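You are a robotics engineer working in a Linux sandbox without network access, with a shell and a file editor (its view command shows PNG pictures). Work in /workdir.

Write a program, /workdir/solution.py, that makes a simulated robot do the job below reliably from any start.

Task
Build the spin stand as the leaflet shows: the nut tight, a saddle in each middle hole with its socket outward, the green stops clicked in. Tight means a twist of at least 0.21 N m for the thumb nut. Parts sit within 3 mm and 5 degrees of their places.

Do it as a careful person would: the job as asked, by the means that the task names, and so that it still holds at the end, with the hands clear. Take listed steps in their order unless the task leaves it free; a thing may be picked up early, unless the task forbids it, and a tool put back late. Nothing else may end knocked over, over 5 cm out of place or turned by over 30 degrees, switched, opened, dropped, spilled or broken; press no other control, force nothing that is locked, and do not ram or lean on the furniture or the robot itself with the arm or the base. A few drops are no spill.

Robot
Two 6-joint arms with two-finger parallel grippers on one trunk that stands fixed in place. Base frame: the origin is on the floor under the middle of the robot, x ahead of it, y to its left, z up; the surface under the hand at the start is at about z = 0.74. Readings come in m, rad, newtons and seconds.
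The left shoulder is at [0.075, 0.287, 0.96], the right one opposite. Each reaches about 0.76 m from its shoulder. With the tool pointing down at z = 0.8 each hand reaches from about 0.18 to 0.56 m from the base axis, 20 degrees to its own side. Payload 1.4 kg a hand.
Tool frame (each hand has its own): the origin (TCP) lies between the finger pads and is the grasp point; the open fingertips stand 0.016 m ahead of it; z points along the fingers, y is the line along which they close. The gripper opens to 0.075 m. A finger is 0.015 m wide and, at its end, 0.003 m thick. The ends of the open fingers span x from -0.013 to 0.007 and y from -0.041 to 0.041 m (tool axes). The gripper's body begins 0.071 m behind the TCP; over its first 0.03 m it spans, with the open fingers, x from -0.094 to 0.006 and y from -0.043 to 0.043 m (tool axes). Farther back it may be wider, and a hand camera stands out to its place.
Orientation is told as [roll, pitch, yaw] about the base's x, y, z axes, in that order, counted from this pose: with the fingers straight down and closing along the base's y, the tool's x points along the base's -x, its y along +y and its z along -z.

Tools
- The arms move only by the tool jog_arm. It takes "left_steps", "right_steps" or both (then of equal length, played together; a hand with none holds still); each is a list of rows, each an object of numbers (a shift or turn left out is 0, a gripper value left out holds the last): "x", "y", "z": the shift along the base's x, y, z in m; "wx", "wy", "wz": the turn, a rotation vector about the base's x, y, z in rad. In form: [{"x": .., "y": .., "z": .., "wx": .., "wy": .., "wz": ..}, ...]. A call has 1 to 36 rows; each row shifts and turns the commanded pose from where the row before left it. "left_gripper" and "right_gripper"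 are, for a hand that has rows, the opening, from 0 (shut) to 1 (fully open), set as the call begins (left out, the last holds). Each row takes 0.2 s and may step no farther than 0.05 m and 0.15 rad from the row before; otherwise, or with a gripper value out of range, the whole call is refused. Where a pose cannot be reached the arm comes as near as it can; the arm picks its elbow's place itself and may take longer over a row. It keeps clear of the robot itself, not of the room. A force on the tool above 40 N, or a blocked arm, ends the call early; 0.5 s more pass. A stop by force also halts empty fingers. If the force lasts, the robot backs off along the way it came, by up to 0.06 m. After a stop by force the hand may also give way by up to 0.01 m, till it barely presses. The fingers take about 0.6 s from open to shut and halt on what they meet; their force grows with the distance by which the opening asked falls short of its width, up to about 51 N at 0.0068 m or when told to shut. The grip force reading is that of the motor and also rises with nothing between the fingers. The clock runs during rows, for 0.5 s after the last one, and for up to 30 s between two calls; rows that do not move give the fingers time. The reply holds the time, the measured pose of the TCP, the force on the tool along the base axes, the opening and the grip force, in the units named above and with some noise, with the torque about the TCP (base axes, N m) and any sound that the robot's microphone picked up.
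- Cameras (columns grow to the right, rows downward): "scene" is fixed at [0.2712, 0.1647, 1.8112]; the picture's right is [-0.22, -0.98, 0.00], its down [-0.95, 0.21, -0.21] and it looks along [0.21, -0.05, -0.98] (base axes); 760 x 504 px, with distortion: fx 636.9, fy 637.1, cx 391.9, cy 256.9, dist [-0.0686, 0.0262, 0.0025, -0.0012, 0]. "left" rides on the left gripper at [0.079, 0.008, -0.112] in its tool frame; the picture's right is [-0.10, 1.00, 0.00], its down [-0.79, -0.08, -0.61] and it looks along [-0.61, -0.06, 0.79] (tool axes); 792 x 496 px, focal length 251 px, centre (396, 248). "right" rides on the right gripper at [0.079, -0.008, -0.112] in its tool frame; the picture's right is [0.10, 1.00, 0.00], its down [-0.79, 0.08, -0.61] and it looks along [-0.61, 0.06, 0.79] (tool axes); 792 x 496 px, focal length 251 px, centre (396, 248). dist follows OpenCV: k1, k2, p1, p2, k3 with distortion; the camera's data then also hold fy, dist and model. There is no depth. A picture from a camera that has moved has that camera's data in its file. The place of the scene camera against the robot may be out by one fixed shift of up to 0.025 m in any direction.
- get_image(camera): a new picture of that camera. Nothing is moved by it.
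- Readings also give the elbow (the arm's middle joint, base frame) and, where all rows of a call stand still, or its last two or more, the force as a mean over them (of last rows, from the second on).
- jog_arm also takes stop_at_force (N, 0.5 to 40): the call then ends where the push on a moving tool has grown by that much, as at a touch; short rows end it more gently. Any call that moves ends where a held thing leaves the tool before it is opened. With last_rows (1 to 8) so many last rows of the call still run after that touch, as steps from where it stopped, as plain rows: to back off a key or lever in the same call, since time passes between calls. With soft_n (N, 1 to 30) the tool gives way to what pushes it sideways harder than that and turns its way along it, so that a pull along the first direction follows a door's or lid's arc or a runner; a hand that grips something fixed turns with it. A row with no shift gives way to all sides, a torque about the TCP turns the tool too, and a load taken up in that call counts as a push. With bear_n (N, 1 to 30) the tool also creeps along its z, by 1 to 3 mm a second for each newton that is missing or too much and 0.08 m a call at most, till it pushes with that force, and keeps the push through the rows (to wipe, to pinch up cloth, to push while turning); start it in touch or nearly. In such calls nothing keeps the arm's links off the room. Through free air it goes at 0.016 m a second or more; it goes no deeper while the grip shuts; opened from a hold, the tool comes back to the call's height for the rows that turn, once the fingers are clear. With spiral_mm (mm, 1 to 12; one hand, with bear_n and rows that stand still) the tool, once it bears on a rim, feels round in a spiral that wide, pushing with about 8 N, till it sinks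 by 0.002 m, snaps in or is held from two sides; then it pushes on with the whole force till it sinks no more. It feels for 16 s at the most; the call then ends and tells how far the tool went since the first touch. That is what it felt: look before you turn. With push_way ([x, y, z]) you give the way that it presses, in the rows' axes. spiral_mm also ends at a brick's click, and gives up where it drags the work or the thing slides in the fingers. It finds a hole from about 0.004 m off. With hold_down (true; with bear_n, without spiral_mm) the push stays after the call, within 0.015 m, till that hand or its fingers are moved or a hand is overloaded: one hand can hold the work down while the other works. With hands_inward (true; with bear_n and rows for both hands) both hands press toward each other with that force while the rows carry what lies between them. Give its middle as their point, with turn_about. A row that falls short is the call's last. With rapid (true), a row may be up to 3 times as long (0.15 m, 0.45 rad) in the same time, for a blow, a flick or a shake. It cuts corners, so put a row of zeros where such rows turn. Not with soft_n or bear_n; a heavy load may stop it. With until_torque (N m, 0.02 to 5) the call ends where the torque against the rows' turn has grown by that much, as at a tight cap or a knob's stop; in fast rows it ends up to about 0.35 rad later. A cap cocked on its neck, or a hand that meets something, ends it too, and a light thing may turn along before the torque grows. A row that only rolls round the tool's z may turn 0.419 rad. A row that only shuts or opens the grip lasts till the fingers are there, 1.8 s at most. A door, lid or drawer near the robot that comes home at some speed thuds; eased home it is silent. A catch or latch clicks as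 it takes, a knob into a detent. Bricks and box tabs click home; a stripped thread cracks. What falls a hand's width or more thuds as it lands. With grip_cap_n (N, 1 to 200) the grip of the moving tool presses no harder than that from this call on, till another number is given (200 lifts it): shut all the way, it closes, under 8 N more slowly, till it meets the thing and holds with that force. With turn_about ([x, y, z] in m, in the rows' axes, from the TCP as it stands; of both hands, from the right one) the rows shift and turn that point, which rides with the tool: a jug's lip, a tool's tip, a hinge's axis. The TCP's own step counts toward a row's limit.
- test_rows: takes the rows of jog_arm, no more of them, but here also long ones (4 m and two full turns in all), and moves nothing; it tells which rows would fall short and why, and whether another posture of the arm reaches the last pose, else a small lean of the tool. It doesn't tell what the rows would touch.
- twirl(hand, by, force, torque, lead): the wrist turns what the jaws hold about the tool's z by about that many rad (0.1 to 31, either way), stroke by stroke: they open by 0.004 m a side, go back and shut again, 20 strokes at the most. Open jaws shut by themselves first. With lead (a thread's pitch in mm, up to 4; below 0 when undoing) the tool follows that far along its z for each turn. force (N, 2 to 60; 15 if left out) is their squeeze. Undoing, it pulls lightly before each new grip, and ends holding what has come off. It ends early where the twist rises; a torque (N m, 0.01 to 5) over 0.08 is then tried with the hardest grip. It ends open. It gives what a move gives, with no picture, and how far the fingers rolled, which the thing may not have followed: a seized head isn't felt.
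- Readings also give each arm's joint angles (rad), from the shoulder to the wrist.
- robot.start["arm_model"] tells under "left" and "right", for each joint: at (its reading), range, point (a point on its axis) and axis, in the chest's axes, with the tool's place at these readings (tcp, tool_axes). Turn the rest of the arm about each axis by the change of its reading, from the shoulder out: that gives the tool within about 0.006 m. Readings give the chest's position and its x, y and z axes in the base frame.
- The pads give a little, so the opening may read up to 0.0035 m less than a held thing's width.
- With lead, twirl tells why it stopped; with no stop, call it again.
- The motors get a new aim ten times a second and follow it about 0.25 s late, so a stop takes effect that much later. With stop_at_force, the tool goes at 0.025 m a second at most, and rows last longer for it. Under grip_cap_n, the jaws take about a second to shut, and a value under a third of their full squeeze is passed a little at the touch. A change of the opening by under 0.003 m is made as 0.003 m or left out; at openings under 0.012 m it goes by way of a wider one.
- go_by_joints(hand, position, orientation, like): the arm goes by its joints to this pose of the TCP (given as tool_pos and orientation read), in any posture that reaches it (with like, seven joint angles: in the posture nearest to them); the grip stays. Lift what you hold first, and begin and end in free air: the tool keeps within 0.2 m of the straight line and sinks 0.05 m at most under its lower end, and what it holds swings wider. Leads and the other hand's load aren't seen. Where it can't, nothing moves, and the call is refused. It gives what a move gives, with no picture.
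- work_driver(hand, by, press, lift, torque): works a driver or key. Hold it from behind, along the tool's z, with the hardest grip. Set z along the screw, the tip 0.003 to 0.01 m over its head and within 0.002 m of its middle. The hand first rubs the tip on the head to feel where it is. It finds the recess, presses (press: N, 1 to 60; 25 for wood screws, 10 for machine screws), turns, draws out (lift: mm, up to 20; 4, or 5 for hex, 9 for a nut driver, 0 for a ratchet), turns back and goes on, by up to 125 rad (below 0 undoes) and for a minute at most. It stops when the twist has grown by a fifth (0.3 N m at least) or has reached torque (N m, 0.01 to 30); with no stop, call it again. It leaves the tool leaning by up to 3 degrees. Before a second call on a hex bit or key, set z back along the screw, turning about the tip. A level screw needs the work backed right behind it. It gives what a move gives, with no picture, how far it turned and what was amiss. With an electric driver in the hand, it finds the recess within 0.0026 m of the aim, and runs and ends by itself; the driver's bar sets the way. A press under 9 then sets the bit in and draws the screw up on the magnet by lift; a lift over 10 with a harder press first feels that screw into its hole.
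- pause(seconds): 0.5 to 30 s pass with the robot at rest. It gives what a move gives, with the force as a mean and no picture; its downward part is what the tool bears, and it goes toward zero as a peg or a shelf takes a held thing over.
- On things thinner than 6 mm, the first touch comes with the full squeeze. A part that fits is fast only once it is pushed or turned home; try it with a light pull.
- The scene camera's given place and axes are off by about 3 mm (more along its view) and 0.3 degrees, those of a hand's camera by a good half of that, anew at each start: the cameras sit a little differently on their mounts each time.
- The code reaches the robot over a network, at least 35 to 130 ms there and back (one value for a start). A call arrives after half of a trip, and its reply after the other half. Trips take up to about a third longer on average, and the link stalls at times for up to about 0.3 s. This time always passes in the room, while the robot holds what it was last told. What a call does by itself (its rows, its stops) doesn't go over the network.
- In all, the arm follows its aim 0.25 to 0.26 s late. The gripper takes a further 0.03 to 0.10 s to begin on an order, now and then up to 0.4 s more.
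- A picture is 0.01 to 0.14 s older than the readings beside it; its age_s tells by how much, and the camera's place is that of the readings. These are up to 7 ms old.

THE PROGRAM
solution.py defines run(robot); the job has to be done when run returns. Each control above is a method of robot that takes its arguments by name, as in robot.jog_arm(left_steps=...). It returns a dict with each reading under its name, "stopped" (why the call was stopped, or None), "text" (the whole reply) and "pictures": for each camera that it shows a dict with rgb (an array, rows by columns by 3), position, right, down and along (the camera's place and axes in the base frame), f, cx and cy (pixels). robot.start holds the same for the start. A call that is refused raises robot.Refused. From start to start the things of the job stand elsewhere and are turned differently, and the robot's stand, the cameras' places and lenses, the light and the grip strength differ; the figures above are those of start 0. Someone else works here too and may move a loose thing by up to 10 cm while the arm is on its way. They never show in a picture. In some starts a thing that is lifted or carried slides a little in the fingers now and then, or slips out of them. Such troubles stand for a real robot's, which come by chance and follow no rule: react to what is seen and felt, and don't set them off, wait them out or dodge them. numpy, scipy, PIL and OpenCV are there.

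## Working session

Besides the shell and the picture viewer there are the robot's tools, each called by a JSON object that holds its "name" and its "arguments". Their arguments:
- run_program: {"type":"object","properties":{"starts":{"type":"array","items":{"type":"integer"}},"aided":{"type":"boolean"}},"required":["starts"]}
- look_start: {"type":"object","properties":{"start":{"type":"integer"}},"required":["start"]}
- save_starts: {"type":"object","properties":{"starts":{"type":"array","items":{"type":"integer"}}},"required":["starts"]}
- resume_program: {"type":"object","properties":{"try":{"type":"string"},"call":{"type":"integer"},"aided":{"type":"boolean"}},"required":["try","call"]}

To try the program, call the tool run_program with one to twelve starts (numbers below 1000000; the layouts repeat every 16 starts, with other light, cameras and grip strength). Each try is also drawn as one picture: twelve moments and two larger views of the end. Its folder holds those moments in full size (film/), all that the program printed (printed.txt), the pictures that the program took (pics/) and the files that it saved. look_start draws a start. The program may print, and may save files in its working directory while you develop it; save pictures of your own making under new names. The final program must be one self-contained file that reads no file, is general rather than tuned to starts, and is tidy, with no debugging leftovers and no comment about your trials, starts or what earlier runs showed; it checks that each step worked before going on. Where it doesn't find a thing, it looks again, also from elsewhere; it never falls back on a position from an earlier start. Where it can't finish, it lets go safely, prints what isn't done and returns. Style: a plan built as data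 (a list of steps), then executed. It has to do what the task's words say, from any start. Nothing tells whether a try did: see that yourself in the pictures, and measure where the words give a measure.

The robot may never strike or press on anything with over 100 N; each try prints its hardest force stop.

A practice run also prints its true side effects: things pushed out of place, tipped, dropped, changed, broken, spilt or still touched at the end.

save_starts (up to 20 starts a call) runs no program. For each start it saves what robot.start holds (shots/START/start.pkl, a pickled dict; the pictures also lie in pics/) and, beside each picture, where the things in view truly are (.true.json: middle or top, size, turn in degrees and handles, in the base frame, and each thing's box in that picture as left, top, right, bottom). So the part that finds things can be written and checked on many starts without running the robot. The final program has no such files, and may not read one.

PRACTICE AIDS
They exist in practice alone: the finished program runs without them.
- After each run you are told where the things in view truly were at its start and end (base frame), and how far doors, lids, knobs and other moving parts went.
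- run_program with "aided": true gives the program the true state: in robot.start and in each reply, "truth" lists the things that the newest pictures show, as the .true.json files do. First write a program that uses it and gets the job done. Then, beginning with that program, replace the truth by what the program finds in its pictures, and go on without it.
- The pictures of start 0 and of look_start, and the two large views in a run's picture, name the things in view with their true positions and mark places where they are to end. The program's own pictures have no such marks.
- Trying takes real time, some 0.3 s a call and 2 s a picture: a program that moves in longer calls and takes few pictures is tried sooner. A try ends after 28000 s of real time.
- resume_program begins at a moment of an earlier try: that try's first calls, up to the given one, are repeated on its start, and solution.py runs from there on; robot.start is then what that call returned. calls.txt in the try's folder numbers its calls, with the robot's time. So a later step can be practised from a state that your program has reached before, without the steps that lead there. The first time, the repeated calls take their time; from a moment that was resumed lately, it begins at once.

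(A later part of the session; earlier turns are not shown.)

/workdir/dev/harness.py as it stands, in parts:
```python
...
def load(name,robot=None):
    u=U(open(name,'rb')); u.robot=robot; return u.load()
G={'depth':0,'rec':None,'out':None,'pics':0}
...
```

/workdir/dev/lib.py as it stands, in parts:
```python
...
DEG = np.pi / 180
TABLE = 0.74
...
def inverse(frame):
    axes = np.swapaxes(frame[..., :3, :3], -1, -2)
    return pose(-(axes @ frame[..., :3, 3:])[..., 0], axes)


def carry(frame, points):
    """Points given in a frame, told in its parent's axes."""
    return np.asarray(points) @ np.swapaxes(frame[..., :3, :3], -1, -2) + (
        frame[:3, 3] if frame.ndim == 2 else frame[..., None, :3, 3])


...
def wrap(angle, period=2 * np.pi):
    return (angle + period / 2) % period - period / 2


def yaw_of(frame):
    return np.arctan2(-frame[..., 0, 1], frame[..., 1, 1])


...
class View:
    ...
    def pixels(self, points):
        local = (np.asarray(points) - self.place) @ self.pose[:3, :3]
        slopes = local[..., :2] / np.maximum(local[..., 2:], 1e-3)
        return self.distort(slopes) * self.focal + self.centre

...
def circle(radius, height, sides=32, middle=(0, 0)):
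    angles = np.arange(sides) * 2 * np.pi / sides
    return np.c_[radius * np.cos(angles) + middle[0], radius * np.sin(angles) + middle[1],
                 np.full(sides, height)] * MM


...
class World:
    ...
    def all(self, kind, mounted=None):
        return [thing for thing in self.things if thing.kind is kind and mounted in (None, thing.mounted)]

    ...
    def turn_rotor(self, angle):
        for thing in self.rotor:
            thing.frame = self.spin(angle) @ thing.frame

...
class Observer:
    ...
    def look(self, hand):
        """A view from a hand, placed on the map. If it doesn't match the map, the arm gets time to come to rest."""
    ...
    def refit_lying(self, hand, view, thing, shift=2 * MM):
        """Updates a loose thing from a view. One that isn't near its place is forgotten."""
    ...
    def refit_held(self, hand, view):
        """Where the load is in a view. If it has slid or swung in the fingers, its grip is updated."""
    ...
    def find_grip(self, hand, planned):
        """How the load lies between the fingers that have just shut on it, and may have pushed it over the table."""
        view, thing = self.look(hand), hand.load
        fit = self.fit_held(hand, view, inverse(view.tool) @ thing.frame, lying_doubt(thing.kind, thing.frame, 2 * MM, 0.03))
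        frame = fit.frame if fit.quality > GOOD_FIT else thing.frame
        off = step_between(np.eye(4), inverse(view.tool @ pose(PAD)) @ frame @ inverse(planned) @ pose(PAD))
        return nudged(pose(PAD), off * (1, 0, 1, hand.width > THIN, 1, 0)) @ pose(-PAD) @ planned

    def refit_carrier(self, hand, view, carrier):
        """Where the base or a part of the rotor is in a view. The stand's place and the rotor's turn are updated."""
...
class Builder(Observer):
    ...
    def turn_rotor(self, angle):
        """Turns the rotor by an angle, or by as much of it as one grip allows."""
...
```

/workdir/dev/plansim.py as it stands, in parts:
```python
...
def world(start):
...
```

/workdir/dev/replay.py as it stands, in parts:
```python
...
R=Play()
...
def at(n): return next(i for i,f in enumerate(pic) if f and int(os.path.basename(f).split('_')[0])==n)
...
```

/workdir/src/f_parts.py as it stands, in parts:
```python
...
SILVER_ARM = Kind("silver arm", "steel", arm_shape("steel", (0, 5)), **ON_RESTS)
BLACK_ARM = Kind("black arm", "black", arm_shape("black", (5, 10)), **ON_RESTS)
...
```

```bash
cd /workdir && cat > tmp/r3.py <<'EOF'
B=load(out+'/state_survey1.pkl',G['rec'])
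L,Rt=B.hands
R.i=at(460); v=B.look(L); arm=B.world.all(SILVER_ARM)[0]; B.world.turn_rotor(149.3*DEG); B.refit_carrier(L,v,arm)
th=B.world.all(BLACK_ARM)[0]
for n in (463,465,467,470):
    R.i=at(n); Rt.opening=0.036; v=B.look(Rt); B.refit_lying(Rt,v,th)
Rt.load,Rt.width,Rt.opening=th,0.022,0.021
R.i=at(473); v=B.look(Rt); pl=inverse(v.tool)@th.frame; pl[1,3]=0
R.i=at(473); Rt.held=B.find_grip(Rt,pl)
ims=[]
for n in (476,478,480,483,486,489,491,493,495,498,500,502,505,507,509,511,514,517,521,523,525,527,529,531,533,536):
    R.i=at(n); v=B.look(Rt); h=B.refit_held(Rt,v); c=B.refit_carrier(Rt,v,arm)
    way=h[:3,0]*np.sign(h[0,0]); side=np.cross(Z,way); d=(h-c)[:3,3]*1e3
    print(n,f'hits {v.hits} along {d@way:.1f} side {d@side:.1f} up {d[2]:.1f} tilt {np.arcsin(way[2])/DEG:.1f} yaw {(wrap(yaw_of(h)-yaw_of(c))/DEG)%180-90:.1f} held {Rt.held[:3,3]*1e3} stand {(c[:3,3]-TABLE*Z)*1e3}')
    if n in (483,486,489,498,514,517):
        im=cv2.resize(v.rgb[150:270,316:476,::-1],None,fx=5,fy=5,interpolation=cv2.INTER_CUBIC); im=(255*(im/255)**0.55).astype(np.uint8)
        def draw(P,col):
            for p in v.pixels(P): cv2.circle(im,tuple(int(x) for x in (p-(316,150)+0.5)*5),1,col,-1)
        a=np.linspace(0,6.28,40); ring=np.c_[np.cos(a),np.sin(a),0*a]
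        draw(carry(h,ring*0.005+0.010*Z),(0,255,0)); draw(carry(h,ring*0.005+0.005*Z),(0,160,0))
        draw(carry(c,ring*0.004+0.027*Z),(0,255,255))
        cv2.putText(im,str(n),(4,20),0,0.7,(0,255,255),2); ims.append(im)
cv2.imwrite('/workdir/tmp/o.png',np.vstack([np.hstack(ims[i:i+2]) for i in (0,2,4)]))
EOF
cd dev && python3 replay.py 039_start85 2000 /workdir/tmp/r3.py; cd ..; grep -n "def arm_shape" -A22 src/f_parts.py; grep -n "^HUB" -A8 src/f_parts.py
```

```text
476 hits 14 along -36.2 side -11.3 up -87.6 tilt 51.7 yaw 0.1 held [ 19.2  -7.8 154.9] stand [511.0 109.9  94.2]
478 hits 15 along -31.0 side -9.9 up -85.0 tilt 52.9 yaw 0.1 held [ 19.2  -7.8 154.9] stand [510.7 110.0  94.2]
480 hits 13 along -35.3 side -10.0 up -89.2 tilt 52.8 yaw 0.1 held [ 19.2  -7.8 154.9] stand [510.9 110.1  94.4]
483 hits 12 along -36.4 side -9.8 up -90.5 tilt 53.8 yaw -0.3 held [ 19.2  -7.8 154.9] stand [510.9 110.0  93.9]
486 hits 8 along -36.8 side -7.5 up -86.0 tilt 57.7 yaw -1.4 held [ 19.2  -7.8 154.9] stand [510.9 110.4  94.3]
489 hits 18 along -27.2 side -7.4 up -77.9 tilt 52.5 yaw 0.0 held [ 19.2  -7.8 154.9] stand [510.7 109.8  94.4]
491 hits 18 along -38.4 side -8.2 up -89.0 tilt 50.8 yaw 1.3 held [ 19.2  -7.8 154.9] stand [511.2 109.6  94.1]
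493 hits 12 along -36.6 side -7.3 up -91.0 tilt 53.1 yaw 0.3 held [ 19.2  -7.8 154.9] stand [511.3 109.9  94.3]
495 hits 12 along -33.2 side -7.9 up -86.4 tilt 52.9 yaw 0.2 held [ 19.2  -7.8 154.9] stand [510.8 110.0  94.3]
498 hits 17 along -29.9 side -8.6 up -83.7 tilt 53.1 yaw -0.0 held [ 19.2  -7.8 154.9] stand [510.7 110.2  94.3]
500 hits 13 along -32.4 side -9.7 up -86.1 tilt 53.7 yaw -0.2 held [ 19.2  -7.8 154.9] stand [510.8 110.3  94.1]
502 hits 12 along -36.6 side -11.3 up -91.1 tilt 53.0 yaw -0.6 held [ 19.2  -7.8 154.9] stand [511.2 110.2  94.4]
505 hits 16 along -33.5 side -10.8 up -86.3 tilt 52.0 yaw -0.2 held [ 19.2  -7.8 154.9] stand [511.1 109.7  94.4]
507 hits 19 along -33.5 side -5.7 up -83.5 tilt 51.9 yaw 1.9 held [ 19.2  -7.8 154.9] stand [510.6 110.0  94.3]
509 hits 15 along -32.8 side -9.0 up -85.9 tilt 52.9 yaw -0.2 held [ 19.2  -7.8 154.9] stand [510.3 110.3  94.2]
511 hits 15 along -32.1 side -7.7 up -85.5 tilt 52.8 yaw -0.1 held [ 19.2  -7.8 154.9] stand [510.5 109.9  94.3]
514 hits 12 along -36.2 side -9.2 up -90.3 tilt 53.9 yaw -0.8 held [ 19.2  -7.8 154.9] stand [511.2 109.9  94.1]
517 hits 9 along -35.5 side -2.7 up -87.6 tilt 56.5 yaw -0.5 held [ 19.2  -7.8 154.9] stand [510.8 110.7  94.4]
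521 hits 17 along -25.2 side -8.4 up -76.6 tilt 52.6 yaw -0.4 held [ 19.2  -7.8 154.9] stand [510.8 110.1  94.4]
523 hits 19 along -35.9 side -7.7 up -88.0 tilt 51.2 yaw 1.4 held [ 19.2  -7.8 154.9] stand [510.8 109.8  94.3]
525 hits 15 along -36.2 side -8.9 up -91.1 tilt 52.6 yaw 0.2 held [ 19.2  -7.8 154.9] stand [511.0 110.2  94.3]
527 hits 14 along -34.8 side -8.2 up -89.4 tilt 52.6 yaw 0.1 held [ 19.2  -7.8 154.9] stand [511.1 109.9  94.3]
529 hits 13 along -29.7 side -7.5 up -85.6 tilt 53.6 yaw -0.0 held [ 19.2  -7.8 154.9] stand [511.1 109.9  94.3]
531 hits 12 along -30.6 side -7.2 up -86.0 tilt 53.3 yaw 0.2 held [ 19.2  -7.8 154.9] stand [511.0 109.9  94.3]
533 hits 9 along -25.2 side -6.6 up -83.2 tilt 55.5 yaw -0.3 held [ 19.2  -7.8 154.9] stand [511.0 110.5  94.2]
536 hits 9 along -24.6 side -6.6 up -79.8 tilt 57.6 yaw -1.7 held [ 19.2  -7.8 154.9] stand [511.0 110.6  94.3]
112:def arm_shape(colour, bridge):
113-    """An arm whose notch leaves a bridge between these heights."""
114-    return Shape([box(colour, (11.7 * end, 150 * end), (-11, 11), (0, 10)) for end in (-1, 1)]
115-                 + [box(colour, (-11.7, 11.7), (-11, 11), bridge)],
116-                 [hole(colour, 4.2, bridge[1])]
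117-                 + [hole(colour, 3.7, 10, (x * end, 0)) for x in (70, 100, 130) for end in (-1, 1)])
118-
119-
120-POSTS = tuple(itertools.product((25, 95), (-125, -195)))
121-
122-
123-def jig_shape():
124-    """The tray, the rack and the arms' rests, which are screwed down round the base."""
125-    solids = [box("wood", (5, 115), (-215, -105), (0, 8)), box("wood", (-57, 127), (-280, -244), (0, 12))]
126-    solids += [Solid(np.vstack([circle(radius, z, 8, post) for z in heights]))
127-               for post in POSTS for radius, heights in ((12, (8, 18)), (4, (18, 23)))]
128-    for side in (-1, 1):
129-        solids.append(box("wood", (162, 178), (59 * side, 277 * side), (0, 4)))
130-        solids += [box("wood", (150, 190), (y * side - 6, y * side + 6), (0, 12)) for y in (53, 283)]
131-    return Shape(solids)
132-
133-
134-def raised(height):
162:HUB = Kind("red hub", "red", hub_shape(), twin=flat_pose((0, 0, 0), 45 * DEG), tips=(77 * Y,))
163-SILVER_ARM = Kind("silver arm", "steel", arm_shape("steel", (0, 5)), **ON_RESTS)
164-BLACK_ARM = Kind("black arm", "black", arm_shape("black", (5, 10)), **ON_RESTS)
165-ARMS = (SILVER_ARM, BLACK_ARM)
166-NUT = Kind("thumb nut", "black", washer("black", 15.5, 12.5, 4.1))
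167-SADDLE = Kind("saddle", "yellow", Shape(
168-    [box("yellow", (-21.85, 21.85), (-15.9, 15.9), (SADDLE_LEG, 18.7))]
169-    + [box("yellow", (-21.85, 21.85), (11.7 * side, 15.9 * side), (0, SADDLE_LEG)) for side in (-1, 1)],
170-    [hole("yellow", 3.9, 18.7, (13, 0))]), 4, yaws=steps_of(10, 180), twin=HALF_TURN,
```

View /workdir/tmp/o.png

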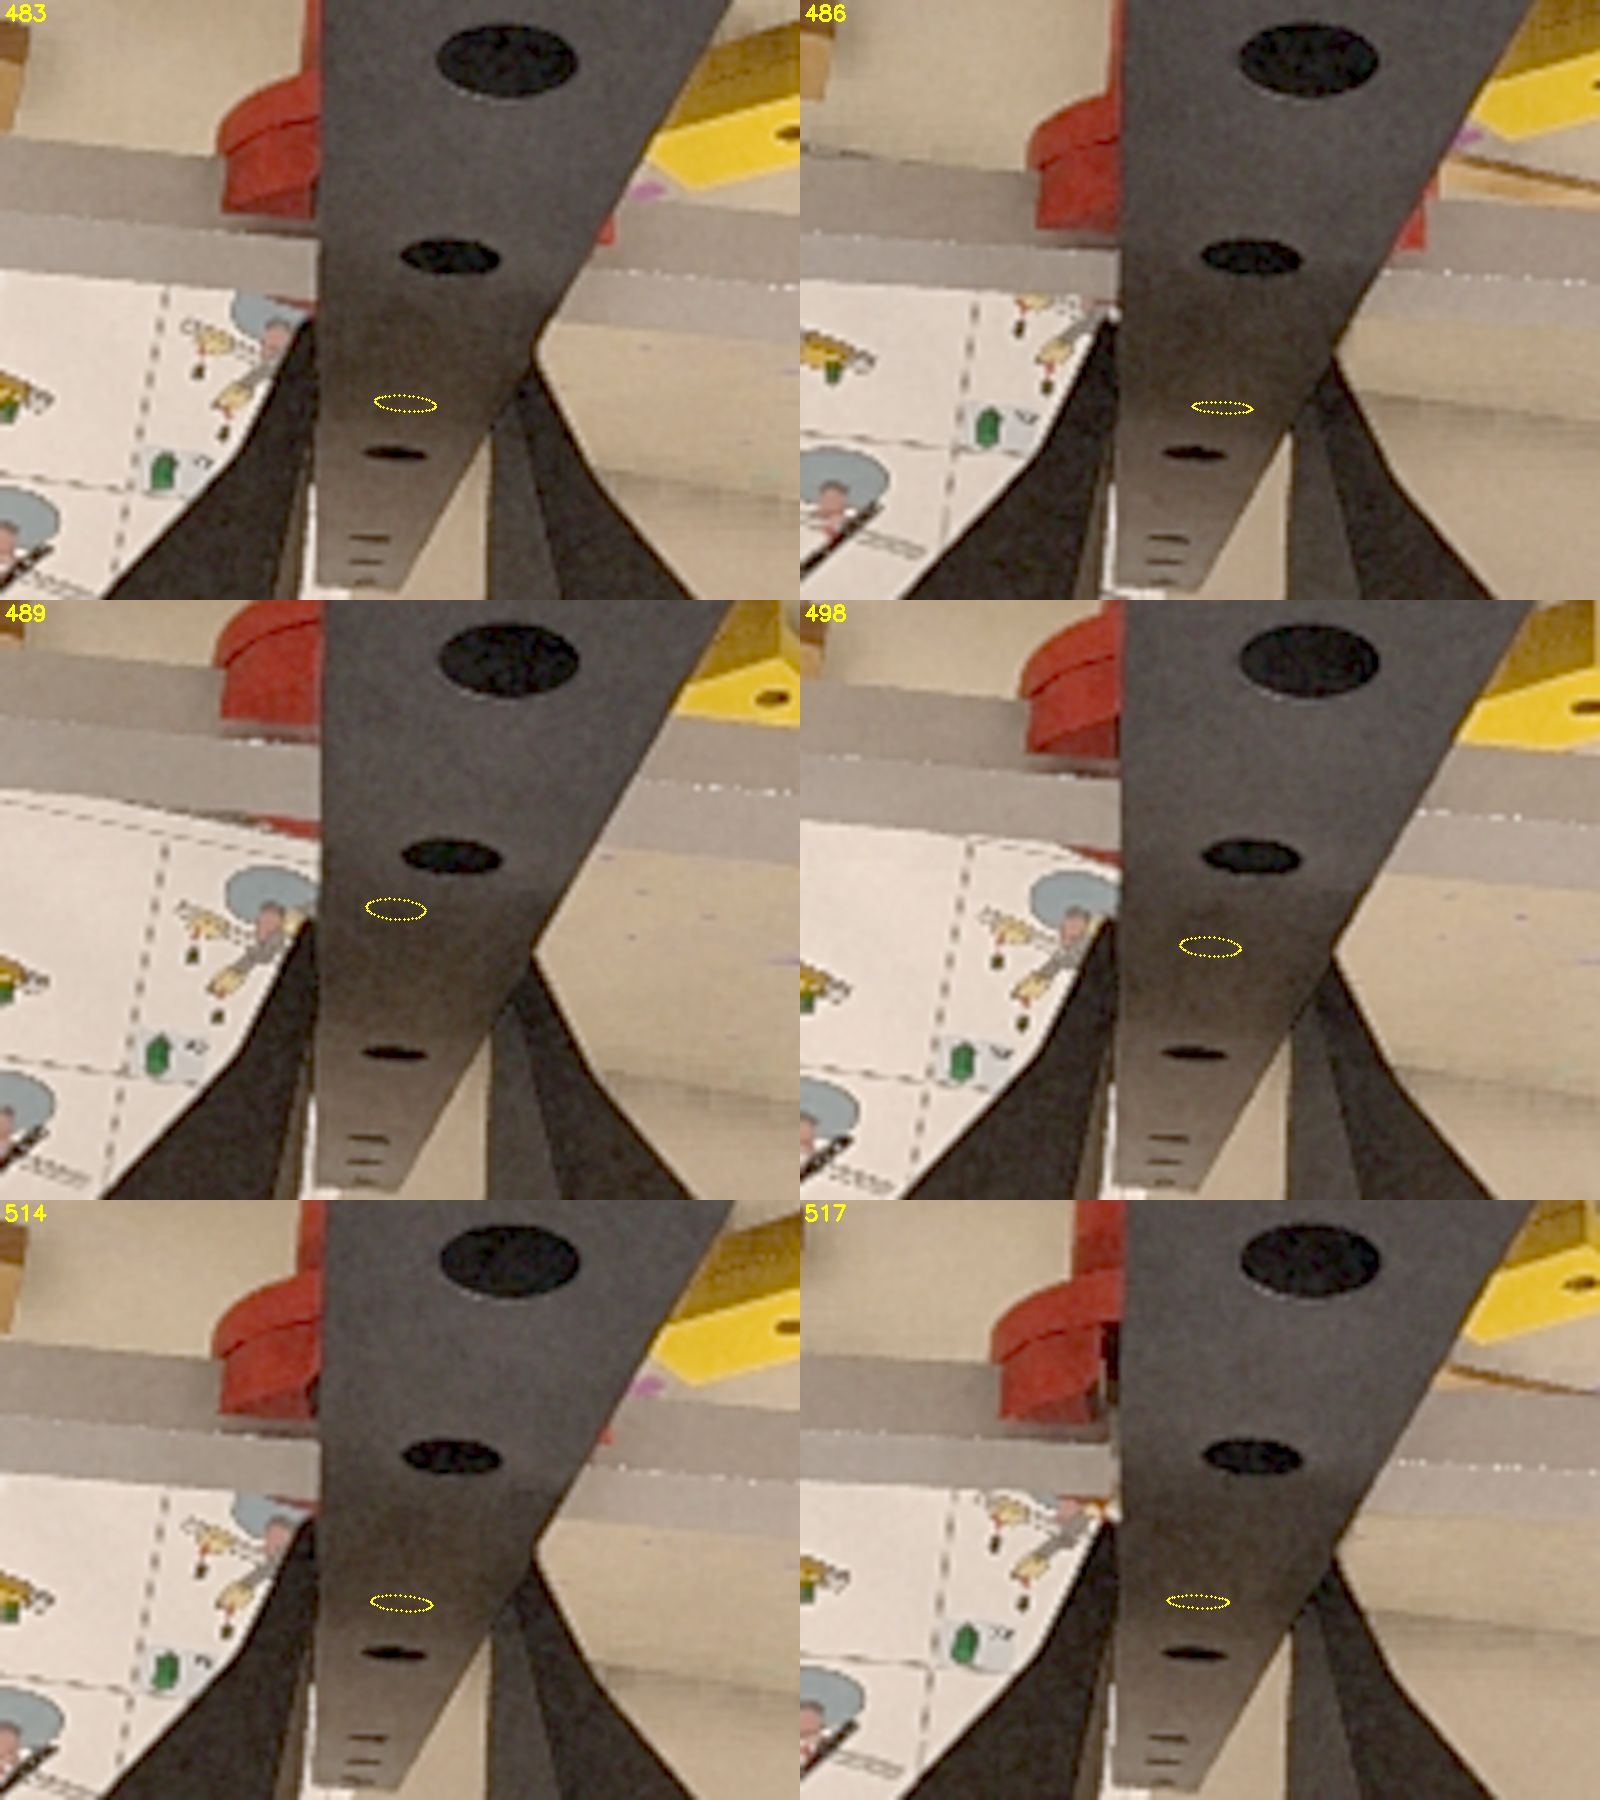

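```bash
cd /workdir && sed -i 's/for n in (463,465,467,470):/for n in (463,465,467):/; s/at(473)/at(470)/g; s/for n in (476,478,480,483,486,489,491,493,495,498,500,502,505,507,509,511,514,517,521,523,525,527,529,531,533,536):/for n in (473,476,478,480,483,486,489,491,493,495,498,500,502,505,507,509,511,514,517,521,523,525,527,529,531,533,536):/' tmp/r3.py && cd dev && python3 replay.py 039_start85 2000 /workdir/tmp/r3.py; cd ..; grep -E "fit " runs/039_start85r2/trace.txt | sed 's/  */ /g' | sed -n '5,30p' | cut -c1-110;  grep -n "def hub_shape" -A14 src/f_parts.py
```

```text
473 hits 20 along 4.1 side 3.1 up 33.4 tilt -0.7 yaw 0.9 held [-14.3   0.0  34.0] stand [510.6 110.0  94.3]
476 hits 14 along 3.1 side -2.8 up 26.7 tilt -1.0 yaw 0.1 held [-14.3   0.0  34.0] stand [510.8 110.0  94.3]
478 hits 15 along 9.2 side -1.1 up 28.4 tilt 0.2 yaw 0.2 held [-14.3   0.0  34.0] stand [510.7 110.0  94.2]
480 hits 13 along 7.5 side -0.6 up 24.3 tilt 0.1 yaw 0.2 held [-14.3   0.0  34.0] stand [510.9 110.1  94.4]
483 hits 12 along 8.9 side -0.6 up 22.1 tilt 1.1 yaw -0.2 held [-14.3   0.0  34.0] stand [510.8 110.0  94.0]
486 hits 8 along 7.7 side -2.7 up 23.0 tilt 5.0 yaw -1.1 held [-14.3   0.0  34.0] stand [511.0 110.3  94.3]
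489 hits 18 along 5.4 side 1.3 up 35.9 tilt -0.2 yaw 0.1 held [-14.3   0.0  34.0] stand [510.6 109.9  94.4]
491 hits 18 along -0.4 side 0.4 up 26.3 tilt -1.9 yaw 1.3 held [-14.3   0.0  34.0] stand [511.1 109.9  94.1]
493 hits 12 along 7.9 side 0.4 up 22.3 tilt 0.4 yaw 0.5 held [-14.3   0.0  34.0] stand [511.1 110.2  94.3]
495 hits 12 along 7.2 side -0.3 up 27.2 tilt 0.2 yaw 0.2 held [-14.3   0.0  34.0] stand [510.8 110.0  94.3]
498 hits 17 along 9.4 side -0.6 up 29.6 tilt 0.4 yaw 0.0 held [-14.3   0.0  34.0] stand [510.7 110.1  94.2]
500 hits 13 along 9.4 side -0.7 up 26.7 tilt 1.0 yaw -0.2 held [-14.3   0.0  34.0] stand [510.9 110.2  94.1]
502 hits 12 along 8.3 side -2.5 up 22.3 tilt 0.4 yaw -0.5 held [-14.3   0.0  34.0] stand [511.4 110.2  94.4]
505 hits 16 along 6.1 side -2.7 up 27.8 tilt -0.7 yaw -0.1 held [-14.3   0.0  34.0] stand [511.0 109.9  94.4]
507 hits 19 along 1.3 side 1.6 up 31.0 tilt -0.8 yaw 1.8 held [-14.3   0.0  34.0] stand [510.6 109.9  94.3]
509 hits 15 along 7.3 side -1.6 up 27.6 tilt 0.2 yaw -0.3 held [-14.3   0.0  34.0] stand [510.4 110.2  94.2]
511 hits 15 along 7.6 side -0.1 up 28.3 tilt 0.1 yaw 0.0 held [-14.3   0.0  34.0] stand [510.5 110.0  94.3]
514 hits 12 along 9.1 side -0.3 up 22.1 tilt 1.3 yaw -0.5 held [-14.3   0.0  34.0] stand [511.1 110.0  94.1]
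517 hits 9 along 9.9 side 0.9 up 22.8 tilt 3.7 yaw -0.4 held [-14.3   0.0  34.0] stand [510.9 110.5  94.4]
521 hits 17 along 7.1 side -2.0 up 37.3 tilt -0.1 yaw -0.5 held [-14.3   0.0  34.0] stand [510.8 110.0  94.4]
523 hits 19 along 2.5 side 0.5 up 27.0 tilt -1.6 yaw 1.4 held [-14.3   0.0  34.0] stand [510.7 110.1  94.3]
525 hits 15 along 8.1 side -1.0 up 22.7 tilt -0.1 yaw 0.2 held [-14.3   0.0  34.0] stand [510.9 110.3  94.3]
527 hits 14 along 8.2 side -0.3 up 24.3 tilt -0.1 yaw 0.2 held [-14.3   0.0  34.0] stand [510.9 110.2  94.3]
529 hits 13 along 13.1 side 0.1 up 27.3 tilt 0.9 yaw 0.1 held [-14.3   0.0  34.0] stand [510.9 110.2  94.4]
531 hits 12 along 11.3 side -0.1 up 27.2 tilt 0.5 yaw 0.4 held [-14.3   0.0  34.0] stand [510.9 110.2  94.3]
533 hits 9 along 20.4 side 1.2 up 28.0 tilt 2.7 yaw -0.3 held [-14.3   0.0  34.0] stand [511.1 110.4  94.2]
536 hits 9 along 21.0 side 5.2 up 28.9 tilt 5.0 yaw -1.4 held [-14.3   0.0  34.0] stand [510.9 110.6  94.4]
 423 fit fit_lying black arm q0.78 n337 d[ 0.2 0.0 -0.1]mm [-0.0 0.0 0.0]deg
 426 fit fit_held black arm q0.74 n340 d[ 0.5 -1.4 -0.0]mm [0.0 0.0 0.1]deg
 429 fit fit_held black arm q0.77 n339 d[ 0.0 0.2 -0.1]mm [0.2 0.1 0.0]deg
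 429 fit fit_held black arm q0.76 n341 d[-1.1 -0.4 0.3]mm [-0.5 -0.2 0.0]deg
 429 fit refit_carrier silver arm q0.67 n422 d[-0.5 -0.1 0.7]mm [ 0.1 -0.1 -0.0]deg
 429 fit refit_carrier silver arm q0.68 n422 d[-0.5 -0.1 0.7]mm [ 0.1 -0.1 -0.0]deg
 431 fit fit_held black arm q0.82 n341 d[ 0.1 0.2 -0.2]mm [0.5 0.2 0.0]deg
 431 fit fit_held black arm q0.80 n343 d[-1.1 -0.3 0.3]mm [-0.4 -0.2 0.0]deg
 431 fit refit_carrier silver arm q0.68 n423 d[-0.1 -0.1 0.6]mm [ 0.1 -0.1 -0.1]deg
 431 fit refit_carrier silver arm q0.68 n421 d[-0.2 -0.1 0.7]mm [ 0.1 -0.1 -0.0]deg
 433 fit fit_held black arm q0.80 n342 d[-0.0 0.1 -0.1]mm [-0.1 0.1 0.0]deg
 433 fit fit_held black arm q0.78 n341 d[-1.1 -0.4 0.3]mm [-0.6 -0.2 0.0]deg
 433 fit refit_carrier silver arm q0.66 n416 d[-0.2 -0.0 0.6]mm [ 0.1 -0.1 0.0]deg
 433 fit refit_carrier silver arm q0.66 n418 d[-0.2 0.0 0.6]mm [ 0.1 -0.1 -0.0]deg
 435 fit fit_held black arm q0.79 n342 d[-0.0 0.2 -0.1]mm [0.4 0.2 0.0]deg
 435 fit fit_held black arm q0.78 n341 d[-1.1 -0.4 0.3]mm [-0.6 -0.2 -0.0]deg
 435 fit refit_carrier silver arm q0.67 n422 d[0.1 0.1 0.7]mm [ 0.0 -0.1 -0.0]deg
 435 fit refit_carrier silver arm q0.67 n423 d[0.1 0.1 0.7]mm [ 0.0 -0.1 0.0]deg
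 438 fit fit_held black arm q0.79 n341 d[ 0.0 0.2 -0.2]mm [ 0.3 0.2 -0.0]deg
 438 fit fit_held black arm q0.78 n341 d[-1.1 -0.4 0.3]mm [-0.4 -0.1 -0.0]deg
 438 fit refit_carrier silver arm q0.66 n425 d[-0.0 -0.0 0.3]mm [ 0.1 -0.1 0.1]deg
 438 fit refit_carrier silver arm q0.66 n425 d[-0.0 -0.0 0.3]mm [ 0.1 -0.1 -0.0]deg
 441 fit fit_held black arm q0.77 n342 d[ 0.0 0.1 -0.1]mm [ 0.4 0.1 -0.0]deg
 441 fit fit_held black arm q0.76 n341 d[-1.2 -0.4 0.2]mm [-0.5 -0.2 -0.1]deg
 441 fit refit_carrier silver arm q0.63 n424 d[0.2 0.3 0.6]mm [-0.1 -0.1 -0.4]deg
 441 fit refit_carrier silver arm q0.63 n424 d[0.2 0.3 0.6]mm [-0.1 -0.1 0.0]deg
103:def hub_shape():
104-    arc = [(27.8 * np.cos(angle), 27.8 * np.sin(angle)) for angle in np.linspace(24.8, 65.2, 5) * DEG]
105-    lug = np.array([(x, y, z) for x, y in arc + [(11.65, 11.65)] for z in (50, 56.2)]
106-                   + [(max(x, 13.25), max(y, 13.25), 57.8) for x, y in arc + [(0, 0)]]) * MM
107-    return Shape([lathe("red", (17.6, 0), (17.6, 44)), lathe("red", (27.8, 44), (27.8, 50)),
108-                  lathe("steel", (3.9, 50), (3.9, 76), (2.9, 77), sides=16)]
109-                 + [Solid(lug * (x, y, 1), "red") for x in (-1, 1) for y in (-1, 1)])
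110-
111-
112-def arm_shape(colour, bridge):
113-    """An arm whose notch leaves a bridge between these heights."""
114-    return Shape([box(colour, (11.7 * end, 150 * end), (-11, 11), (0, 10)) for end in (-1, 1)]
115-                 + [box(colour, (-11.7, 11.7), (-11, 11), bridge)],
116-                 [hole(colour, 4.2, bridge[1])]
117-                 + [hole(colour, 3.7, 10, (x * end, 0)) for x in (70, 100, 130) for end in (-1, 1)])
```

View /workdir/tmp/o.png

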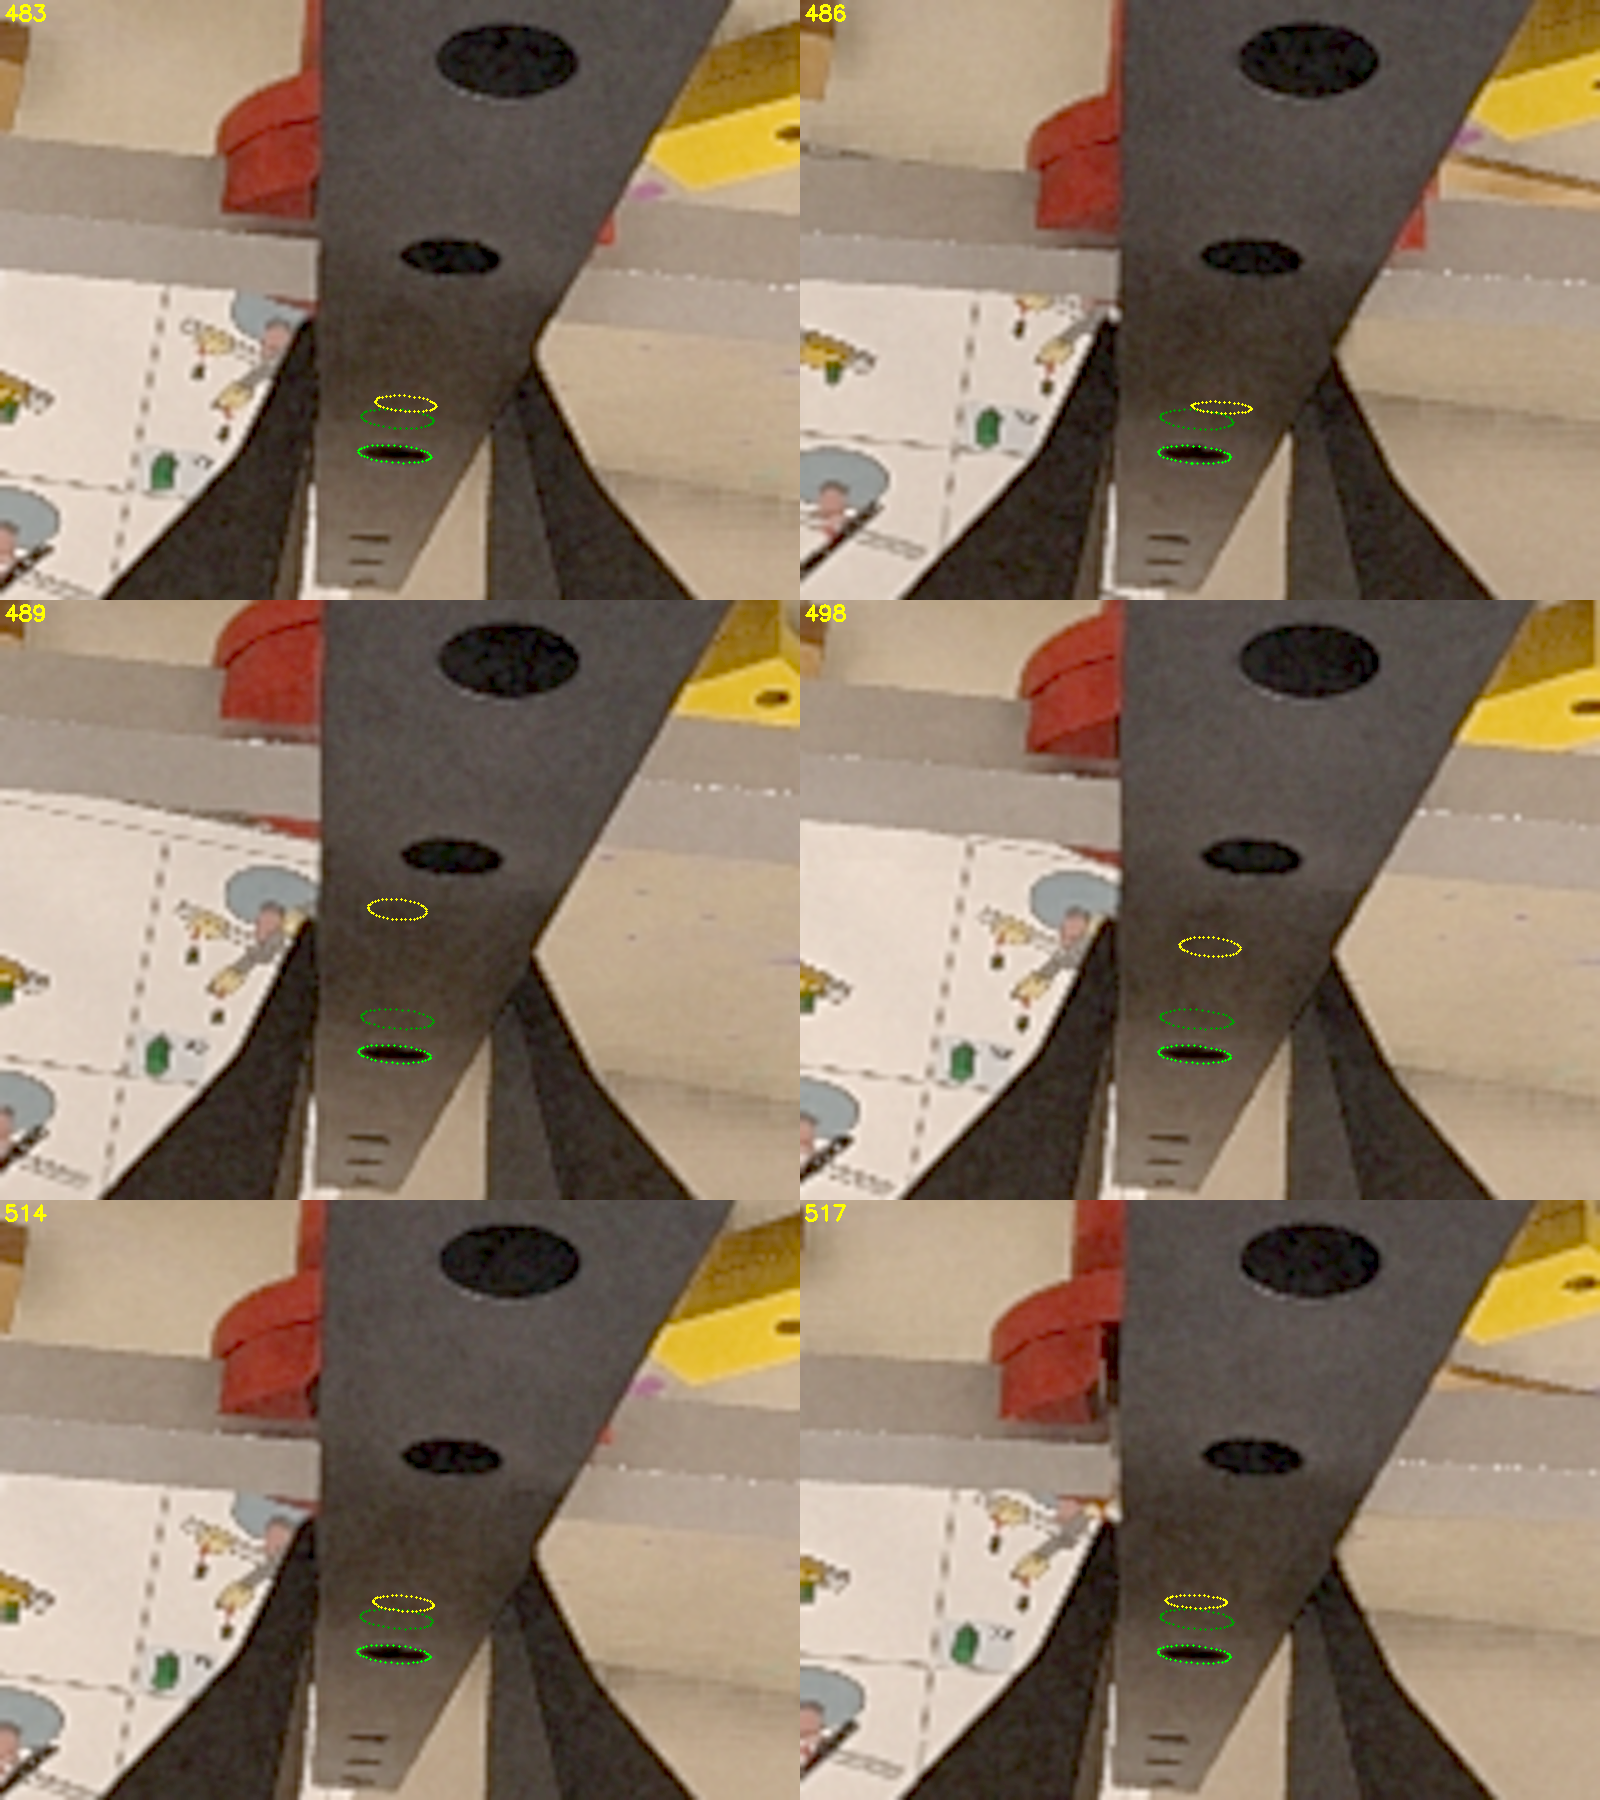

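```bash
cd /workdir && cat src/g_fitting.py; sed -n '84,160p' src/g_search.py
```

```text
# ---------------------------------------------------------------- fitting a shape to pictures

def likeness(rgb, table_tone, ranges, lenient=False):
    """From 0 to 1: how well colours lie in their ranges. A lenient test allows for deep shade."""
    red, green, blue = np.moveaxis(np.log(rgb + 6), -1, 0)
    limits, total = (ranges + table_tone[:, None]).astype(np.float32), 0
    hue = 0.07 + 0.12 * np.clip(np.float32(table_tone[2] - 0.4) - green, 0, 1) if lenient else 0.05
    for index, (tone, width) in enumerate(((red - green, hue), (blue - green, hue), (green, 0.5 if lenient else 0.25))):
        total = total + ((tone - np.clip(tone, limits[..., index, 0], limits[..., index, 1])) / width) ** 2
    return np.exp(-0.5 * total)


def hidden_by(shapes, eye, points):
    """Which points one of the (shape, frame) pairs hides from an eye."""
    rays, result = unit(points - eye), np.zeros(len(points), bool)
    for shape, frame in shapes:
        way = carry(frame, shape.middle) - eye
        if (way @ way - (rays @ way) ** 2 < shape.radius ** 2).any():
            result |= shape.blocks(frame, eye, points)
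    return result


class Outline:
    """Points on a shape's visible edges in one view, and how edge-like the picture is across them."""
    STEP = 0.5

    def __init__(self, view, shape, frame, others, spacing):
        eye = carry(inverse(frame), view.place)
        start, end, first, second = shape.edges.transpose(1, 0, 2)
        fronts = [((eye - start) * normal).sum(-1) > 0 for normal in (first, second)]
        rim = fronts[0] != fronts[1]
        usable = rim | (fronts[0] & ((first * second).sum(-1) < 0.85))
        corners = carry(frame, shape.edges[:, :2])
        usable &= view.shows(view.pixels(corners)).any(-1) & ((corners - view.place) @ view.pose[:3, 2] > 0.03).all(-1)
        spans = length(np.diff(view.pixels(corners), axis=1)[:, 0]) * usable
        ends = np.cumsum(spans)
        marks = np.arange(0.5 * spacing, ends[-1], max(spacing, ends[-1] / 500))
        edge = np.searchsorted(ends, marks)
        part = (ends[edge] - marks) / spans[edge]
        along, outward = (end - start)[edge], unit(first + second)[edge]
        local = start[edge] + part[:, None] * along
        across = unit(np.cross(local - eye, along))
        across *= np.sign((across * outward).sum(-1) + 1e-9)[:, None]
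        points, lifted = carry(frame, local), carry(frame, local + 0.3 * MM * outward)
        seen = view.shows(view.pixels(points))
        seen[seen] = ~hidden_by([(shape, frame), *others], view.place, lifted[seen])
        self.view, self.edge, self.part, self.local = view, edge[seen], part[seen], local[seen]
        self.rim, self.ranges = rim[self.edge], shape.ranges[self.edge]
        self.pixels = view.pixels(points[seen])
        tangent = unit(view.pixels(carry(frame, self.local + 1e-4 * unit(along[seen]))) - self.pixels)
        self.normals = tangent[:, ::-1] * (1, -1)
        aside = view.pixels(carry(frame, self.local + 1e-4 * across[seen])) - self.pixels
        self.normals *= np.sign((self.normals * aside).sum(-1))[:, None]

    def __len__(self):
        return len(self.local)

    def offsets(self, frame):
        """How far the points move outward if the shape stands at frame, and the derivatives."""
        points = carry(frame, self.local)
        by_point = np.einsum("ni,nij->nj", self.normals * self.view.focal, projection(self.view.pose, points)[1])
        return (((self.view.pixels(points) - self.pixels) * self.normals).sum(-1),
                by_step(by_point[:, None], points - frame[:3, 3])[:, 0])

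    def scan(self, reach):
        """Samples the picture across the points, up to reach pixels either way."""
        self.half = int(reach / self.STEP)
        across = np.arange(-self.half - 5, self.half + 6)[:, None] * self.STEP * self.normals[:, None]
        sideways = (self.normals[:, ::-1] * (1, -1))[:, None]
        lines = [(self.pixels[:, None] + across + aside * sideways).astype(np.float32) for aside in (-1, 0, 1)]
        colours = sum(cv2.remap(self.view.rgb, line, None, cv2.INTER_LINEAR, borderMode=cv2.BORDER_REPLICATE)
                      .astype(np.float32) for line in lines) / 3
        colours = (colours[:, :-2] + 2 * colours[:, 1:-1] + colours[:, 2:]) / 4
        self.jump = length(colours[:, 5:-3] - colours[:, 3:-5])
        level = length(colours[:, 4:-4]) + 60
        inner = likeness(colours[:, :-8], self.view.table_tone, self.ranges[:, None], True)
        outer = likeness(colours[:, 8:], self.view.table_tone, self.ranges[:, None])
        strength = 1 - np.exp(-(self.jump / level / 0.06) ** 2)
        peaks = (self.jump >= np.roll(self.jump, 1, 1)) & (self.jump > np.roll(self.jump, -1, 1))
        peaks[:, [0, -1]] = False
        self.answer = (peaks * strength * (0.1 + 0.9 * inner) * self.view.shows(lines[1][:, 5:-5])
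                       * np.where(self.rim[:, None], 1 - 0.6 * outer, 0.6 * outer)).astype(np.float32)

    def score(self, offsets, width):
        """The summed answers for columns of offsets, with the answers widened."""
        kernel = np.exp(-0.5 * (np.arange(-12, 13) / 4.0) ** 2)
        wide = self.answer.copy()
        for shift in range(1, int(3 * width / self.STEP) + 1):
            fade = np.interp(shift * self.STEP / width, np.arange(13) / 4.0, kernel[12:])
            wide[:, shift:] = np.maximum(wide[:, shift:], fade * self.answer[:, :-shift])
            wide[:, :-shift] = np.maximum(wide[:, :-shift], fade * self.answer[:, shift:])
        index = np.rint(offsets / self.STEP).astype(int) + self.half
        inside = (index >= 0) & (index <= 2 * self.half)
        return (np.take_along_axis(wide, np.clip(index, 0, 2 * self.half), 1) * inside).sum(0)

    def nearest(self, offsets, width):
        """For each point the likeliest edge near its offset: where it lies and how sure it is."""
        grid = np.arange(-self.half, self.half + 1) * self.STEP
        rated = self.answer / (1 + ((grid - offsets[:, None]) / width) ** 2) ** 2
        rows, best = np.arange(len(self)), np.clip(rated.argmax(1), 1, 2 * self.half - 1)
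        before, top, after = (self.jump[rows, best + shift] for shift in (-1, 0, 1))
        fine = np.clip(0.5 * (after - before) / np.maximum(2 * top - before - after, 1e-6), -0.5, 0.5)
        return grid[best] + fine * self.STEP, rated[rows, best]


@dataclass
class Fit:
    frame: np.ndarray
    quality: float = 0.0
    points: int = 0


def fit_shape(views, shape, frame, doubt, others=()):
    """The pose near frame at which a shape's edges fit the views best; doubt is frame's covariance.

    A seventh unknown lets all outlines swell a little, as blur and contrast make them do.
    """
    values, vectors = np.linalg.eigh(doubt)
    root = np.c_[vectors * np.sqrt(np.maximum(values, 0)), np.zeros(6)]
    state, result = np.zeros(7), Fit(frame)
    draws = np.random.default_rng(0).standard_normal((7, 1200))
    draws[:, 0] = draws[6] = 0
    for scope in (1.0, 0.35, 0.0):
        now = nudged(frame, root @ state)
        outlines = [line for line in (Outline(view, shape, now, others, 2.5) for view in views) if len(line) > 3]
        if not outlines:
            return Fit(frame)
        scores = -1.5 * ((state[:, None] + scope * draws) ** 2).sum(0)
        for line in outlines:
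            slope = line.offsets(now)[1] @ root * scope
            swing = np.percentile(length(slope), 80)
            line.scan(np.clip(3 + 2.5 * swing, 4, 40))
            line.width = np.clip(0.25 * swing, 0.8, 3.0)
            scores += line.score(slope @ draws, line.width) if scope else 0
        state = state + scope * draws[:, scores.argmax()]
        for widen in (2.0, 1.5, 1.0, 1.0):
            normal, pull, support = np.eye(7), -state, 0.0
            for line in outlines:
                offsets, slope = line.offsets(nudged(frame, root @ state))
                slope = slope @ root
                slope[:, 6] = 0.25 * line.rim
                offsets = offsets + slope[:, 6] * state[6]
                found, weight = line.nearest(offsets, widen * line.width * 1.3)
                normal = normal + slope.T @ (slope * weight[:, None]) / line.width ** 2
                pull = pull + slope.T @ (weight * (found - offsets)) / line.width ** 2
                support += np.minimum(weight / np.where(line.rim, 0.6, 0.4), 1).sum()
            state = state + np.linalg.solve(normal, pull)
        count = sum(map(len, outlines))
        result = Fit(nudged(frame, root @ state), support / count, count)
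    return result



def mind_notch(views, arm, others):
    """Finds out whether an arm's notch is on the opposite face, which its outline hardly tells."""
    middle = Shape(arm.kind.shape.solids)
    near = np.abs(middle.edges[:, :2, 0]).max(-1) < 12 * MM
    middle.edges, middle.ranges = middle.edges[near], middle.ranges[near]
    views, doubt = best_views(views, middle, arm.frame, 5), spread((4 * MM, 0.3 * MM, 0.3 * MM), 0.002, axes=arm.frame[:3, :3])
    same, opposite = (fit_shape(views, middle, frame, doubt, others).quality for frame in (arm.frame, arm.frame @ ARM_FLIP))
    if arm.upset and opposite > same:
        arm.frame = arm.frame @ ARM_FLIP
    else:
        arm.flipped = opposite > max(1.08 * same, SURE_FIT)


def fit_lying(views, kind, frame, others, shift, spin, favour=1.0, slack=NO_SLACK):
    """The fit of a thing that lies near frame, or near the twin of that pose if that is better by favour."""
    starts = [frame] + ([frame @ kind.twin] if kind.twin is not None else [])
    fits = [fit_shape(views, kind.shape, start, lying_doubt(kind, start, shift, spin, slack), others) for start in starts]
    for fit in fits:
        fit.quality *= np.interp(carry(fit.frame, kind.shape.middle)[2] - TABLE, (-2 * MM, 1 * MM), (0.3, 1))
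    worths = [fit.quality * np.sqrt(fit.points) * (1 - 0.35 * (kind is PEG and pin_on_top(views, fit.frame, others)))
              for fit in fits]
    return fits[-1] if worths[-1] > favour * worths[0] else fits[0]


def better(fit, wider):
    """A fit, or one from a wider search if that is clearly better."""
    gain = wider.quality * min(wider.points, fit.points) - fit.quality * fit.points
    clear = wider.quality > 1.25 * fit.quality or gain > 1.1 * np.sqrt(fit.points)
    return wider if clear and wider.quality > SURE_FIT else fit


def overlap(kind, frame, others):
    """Whether a thing at frame would lie inside one of the others, just under it, or at the leaflet's foot."""
    points = carry(frame, kind.shape.inside(kind.colour)) + np.multiply.outer((0, 6 * MM, 12 * MM), Z)[:, None]
    return any((shape.distance(where, points) < (shape is LEAFLET.shape) * 7 * MM).any(0).mean() > 0.3
               for shape, where in others)


def find_jig(views, base):
    """The jig, which stands round the base, turned to where the wood is."""
    frames = flat_pose(base[:3, 3], np.array(steps_of(2, 360)))
    cells = (carry(frames, JIG.shape.inside("wood"))[..., :2] - CORNER) / CELL
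    wood = cv2.remap(colour_map(views, "wood", TABLE + 8 * MM), cells[..., ::-1].astype(np.float32), None, cv2.INTER_LINEAR)
    frame = frames[wood.sum(-1).argmax()]
    return fit_shape(best_views(views, JIG.shape, frame, 4), JIG.shape, frame, spread((MM, MM, 0.2 * MM), (0, 0, 0.03)))


def search(views, kind, count, others, hints=(), table=None, upset=False):
    """Up to count things of a kind that aren't among the others, which are (shape, frame) pairs.

    hints are poses to be tried besides those that the colours suggest; upset allows for things that have fallen over.
    """
    poses = kind.poses + tuple(map(kind.tipped, kind.tips)) * upset
    guesses = [(score, frame) for lying in poses for score, frame in likely_frames(views, kind, lying)
               if not overlap(kind, frame, others) and (table is None or table.distance(frame[:3, 3]) < 20 * MM)]
    guesses = sorted(guesses, key=lambda guess: -guess[0])[:(count + 2) * len(poses)]
    guesses = [guess for guess in guesses if guess[0] > 0.3 * guesses[0][0]]
    fits = []
    for score, frame in guesses + [(None, frame) for frame in hints if not overlap(kind, frame, others)]:
        chosen, favour, aloft = best_views(views, kind.shape, frame, 4), 1.0 if score else 1.15, frame[2, 3] > STAND_LEVEL
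        spin = 0.2 if len(kind.yaws_of(frame)) == 1 or aloft else np.diff(kind.yaws_of(frame))[0]
        slack = (4 * MM, 0.06, 0.06) if aloft else kind.slack if kind is LEAFLET or frame[2, 3] > TABLE + 2 * MM else NO_SLACK
        fit = fit_lying(chosen, kind, frame, others, 25 * MM if kind is LEAFLET else 3 * MM, spin, favour, slack)
        fit = fit_lying(chosen, kind, fit.frame, others, 1.5 * MM, spin / 2, favour, np.divide(slack, 2))
        odds = favour * (1.05 if slack is NO_SLACK else 1) * (0.87 if kind.is_upset(frame) else 1)
        if fit.quality > (SURE_FIT if aloft else GOOD_FIT):
            fits.append((fit.quality * odds * min(score or 1, 0.5) ** 0.3, fit))
    found = []
    for _, fit in sorted(fits, key=lambda pair: -pair[0]):
        if len(found) < count and not overlap(kind, fit.frame, others + [(kind.shape, old.frame) for old in found]):
            found.append(fit)
    return found
```

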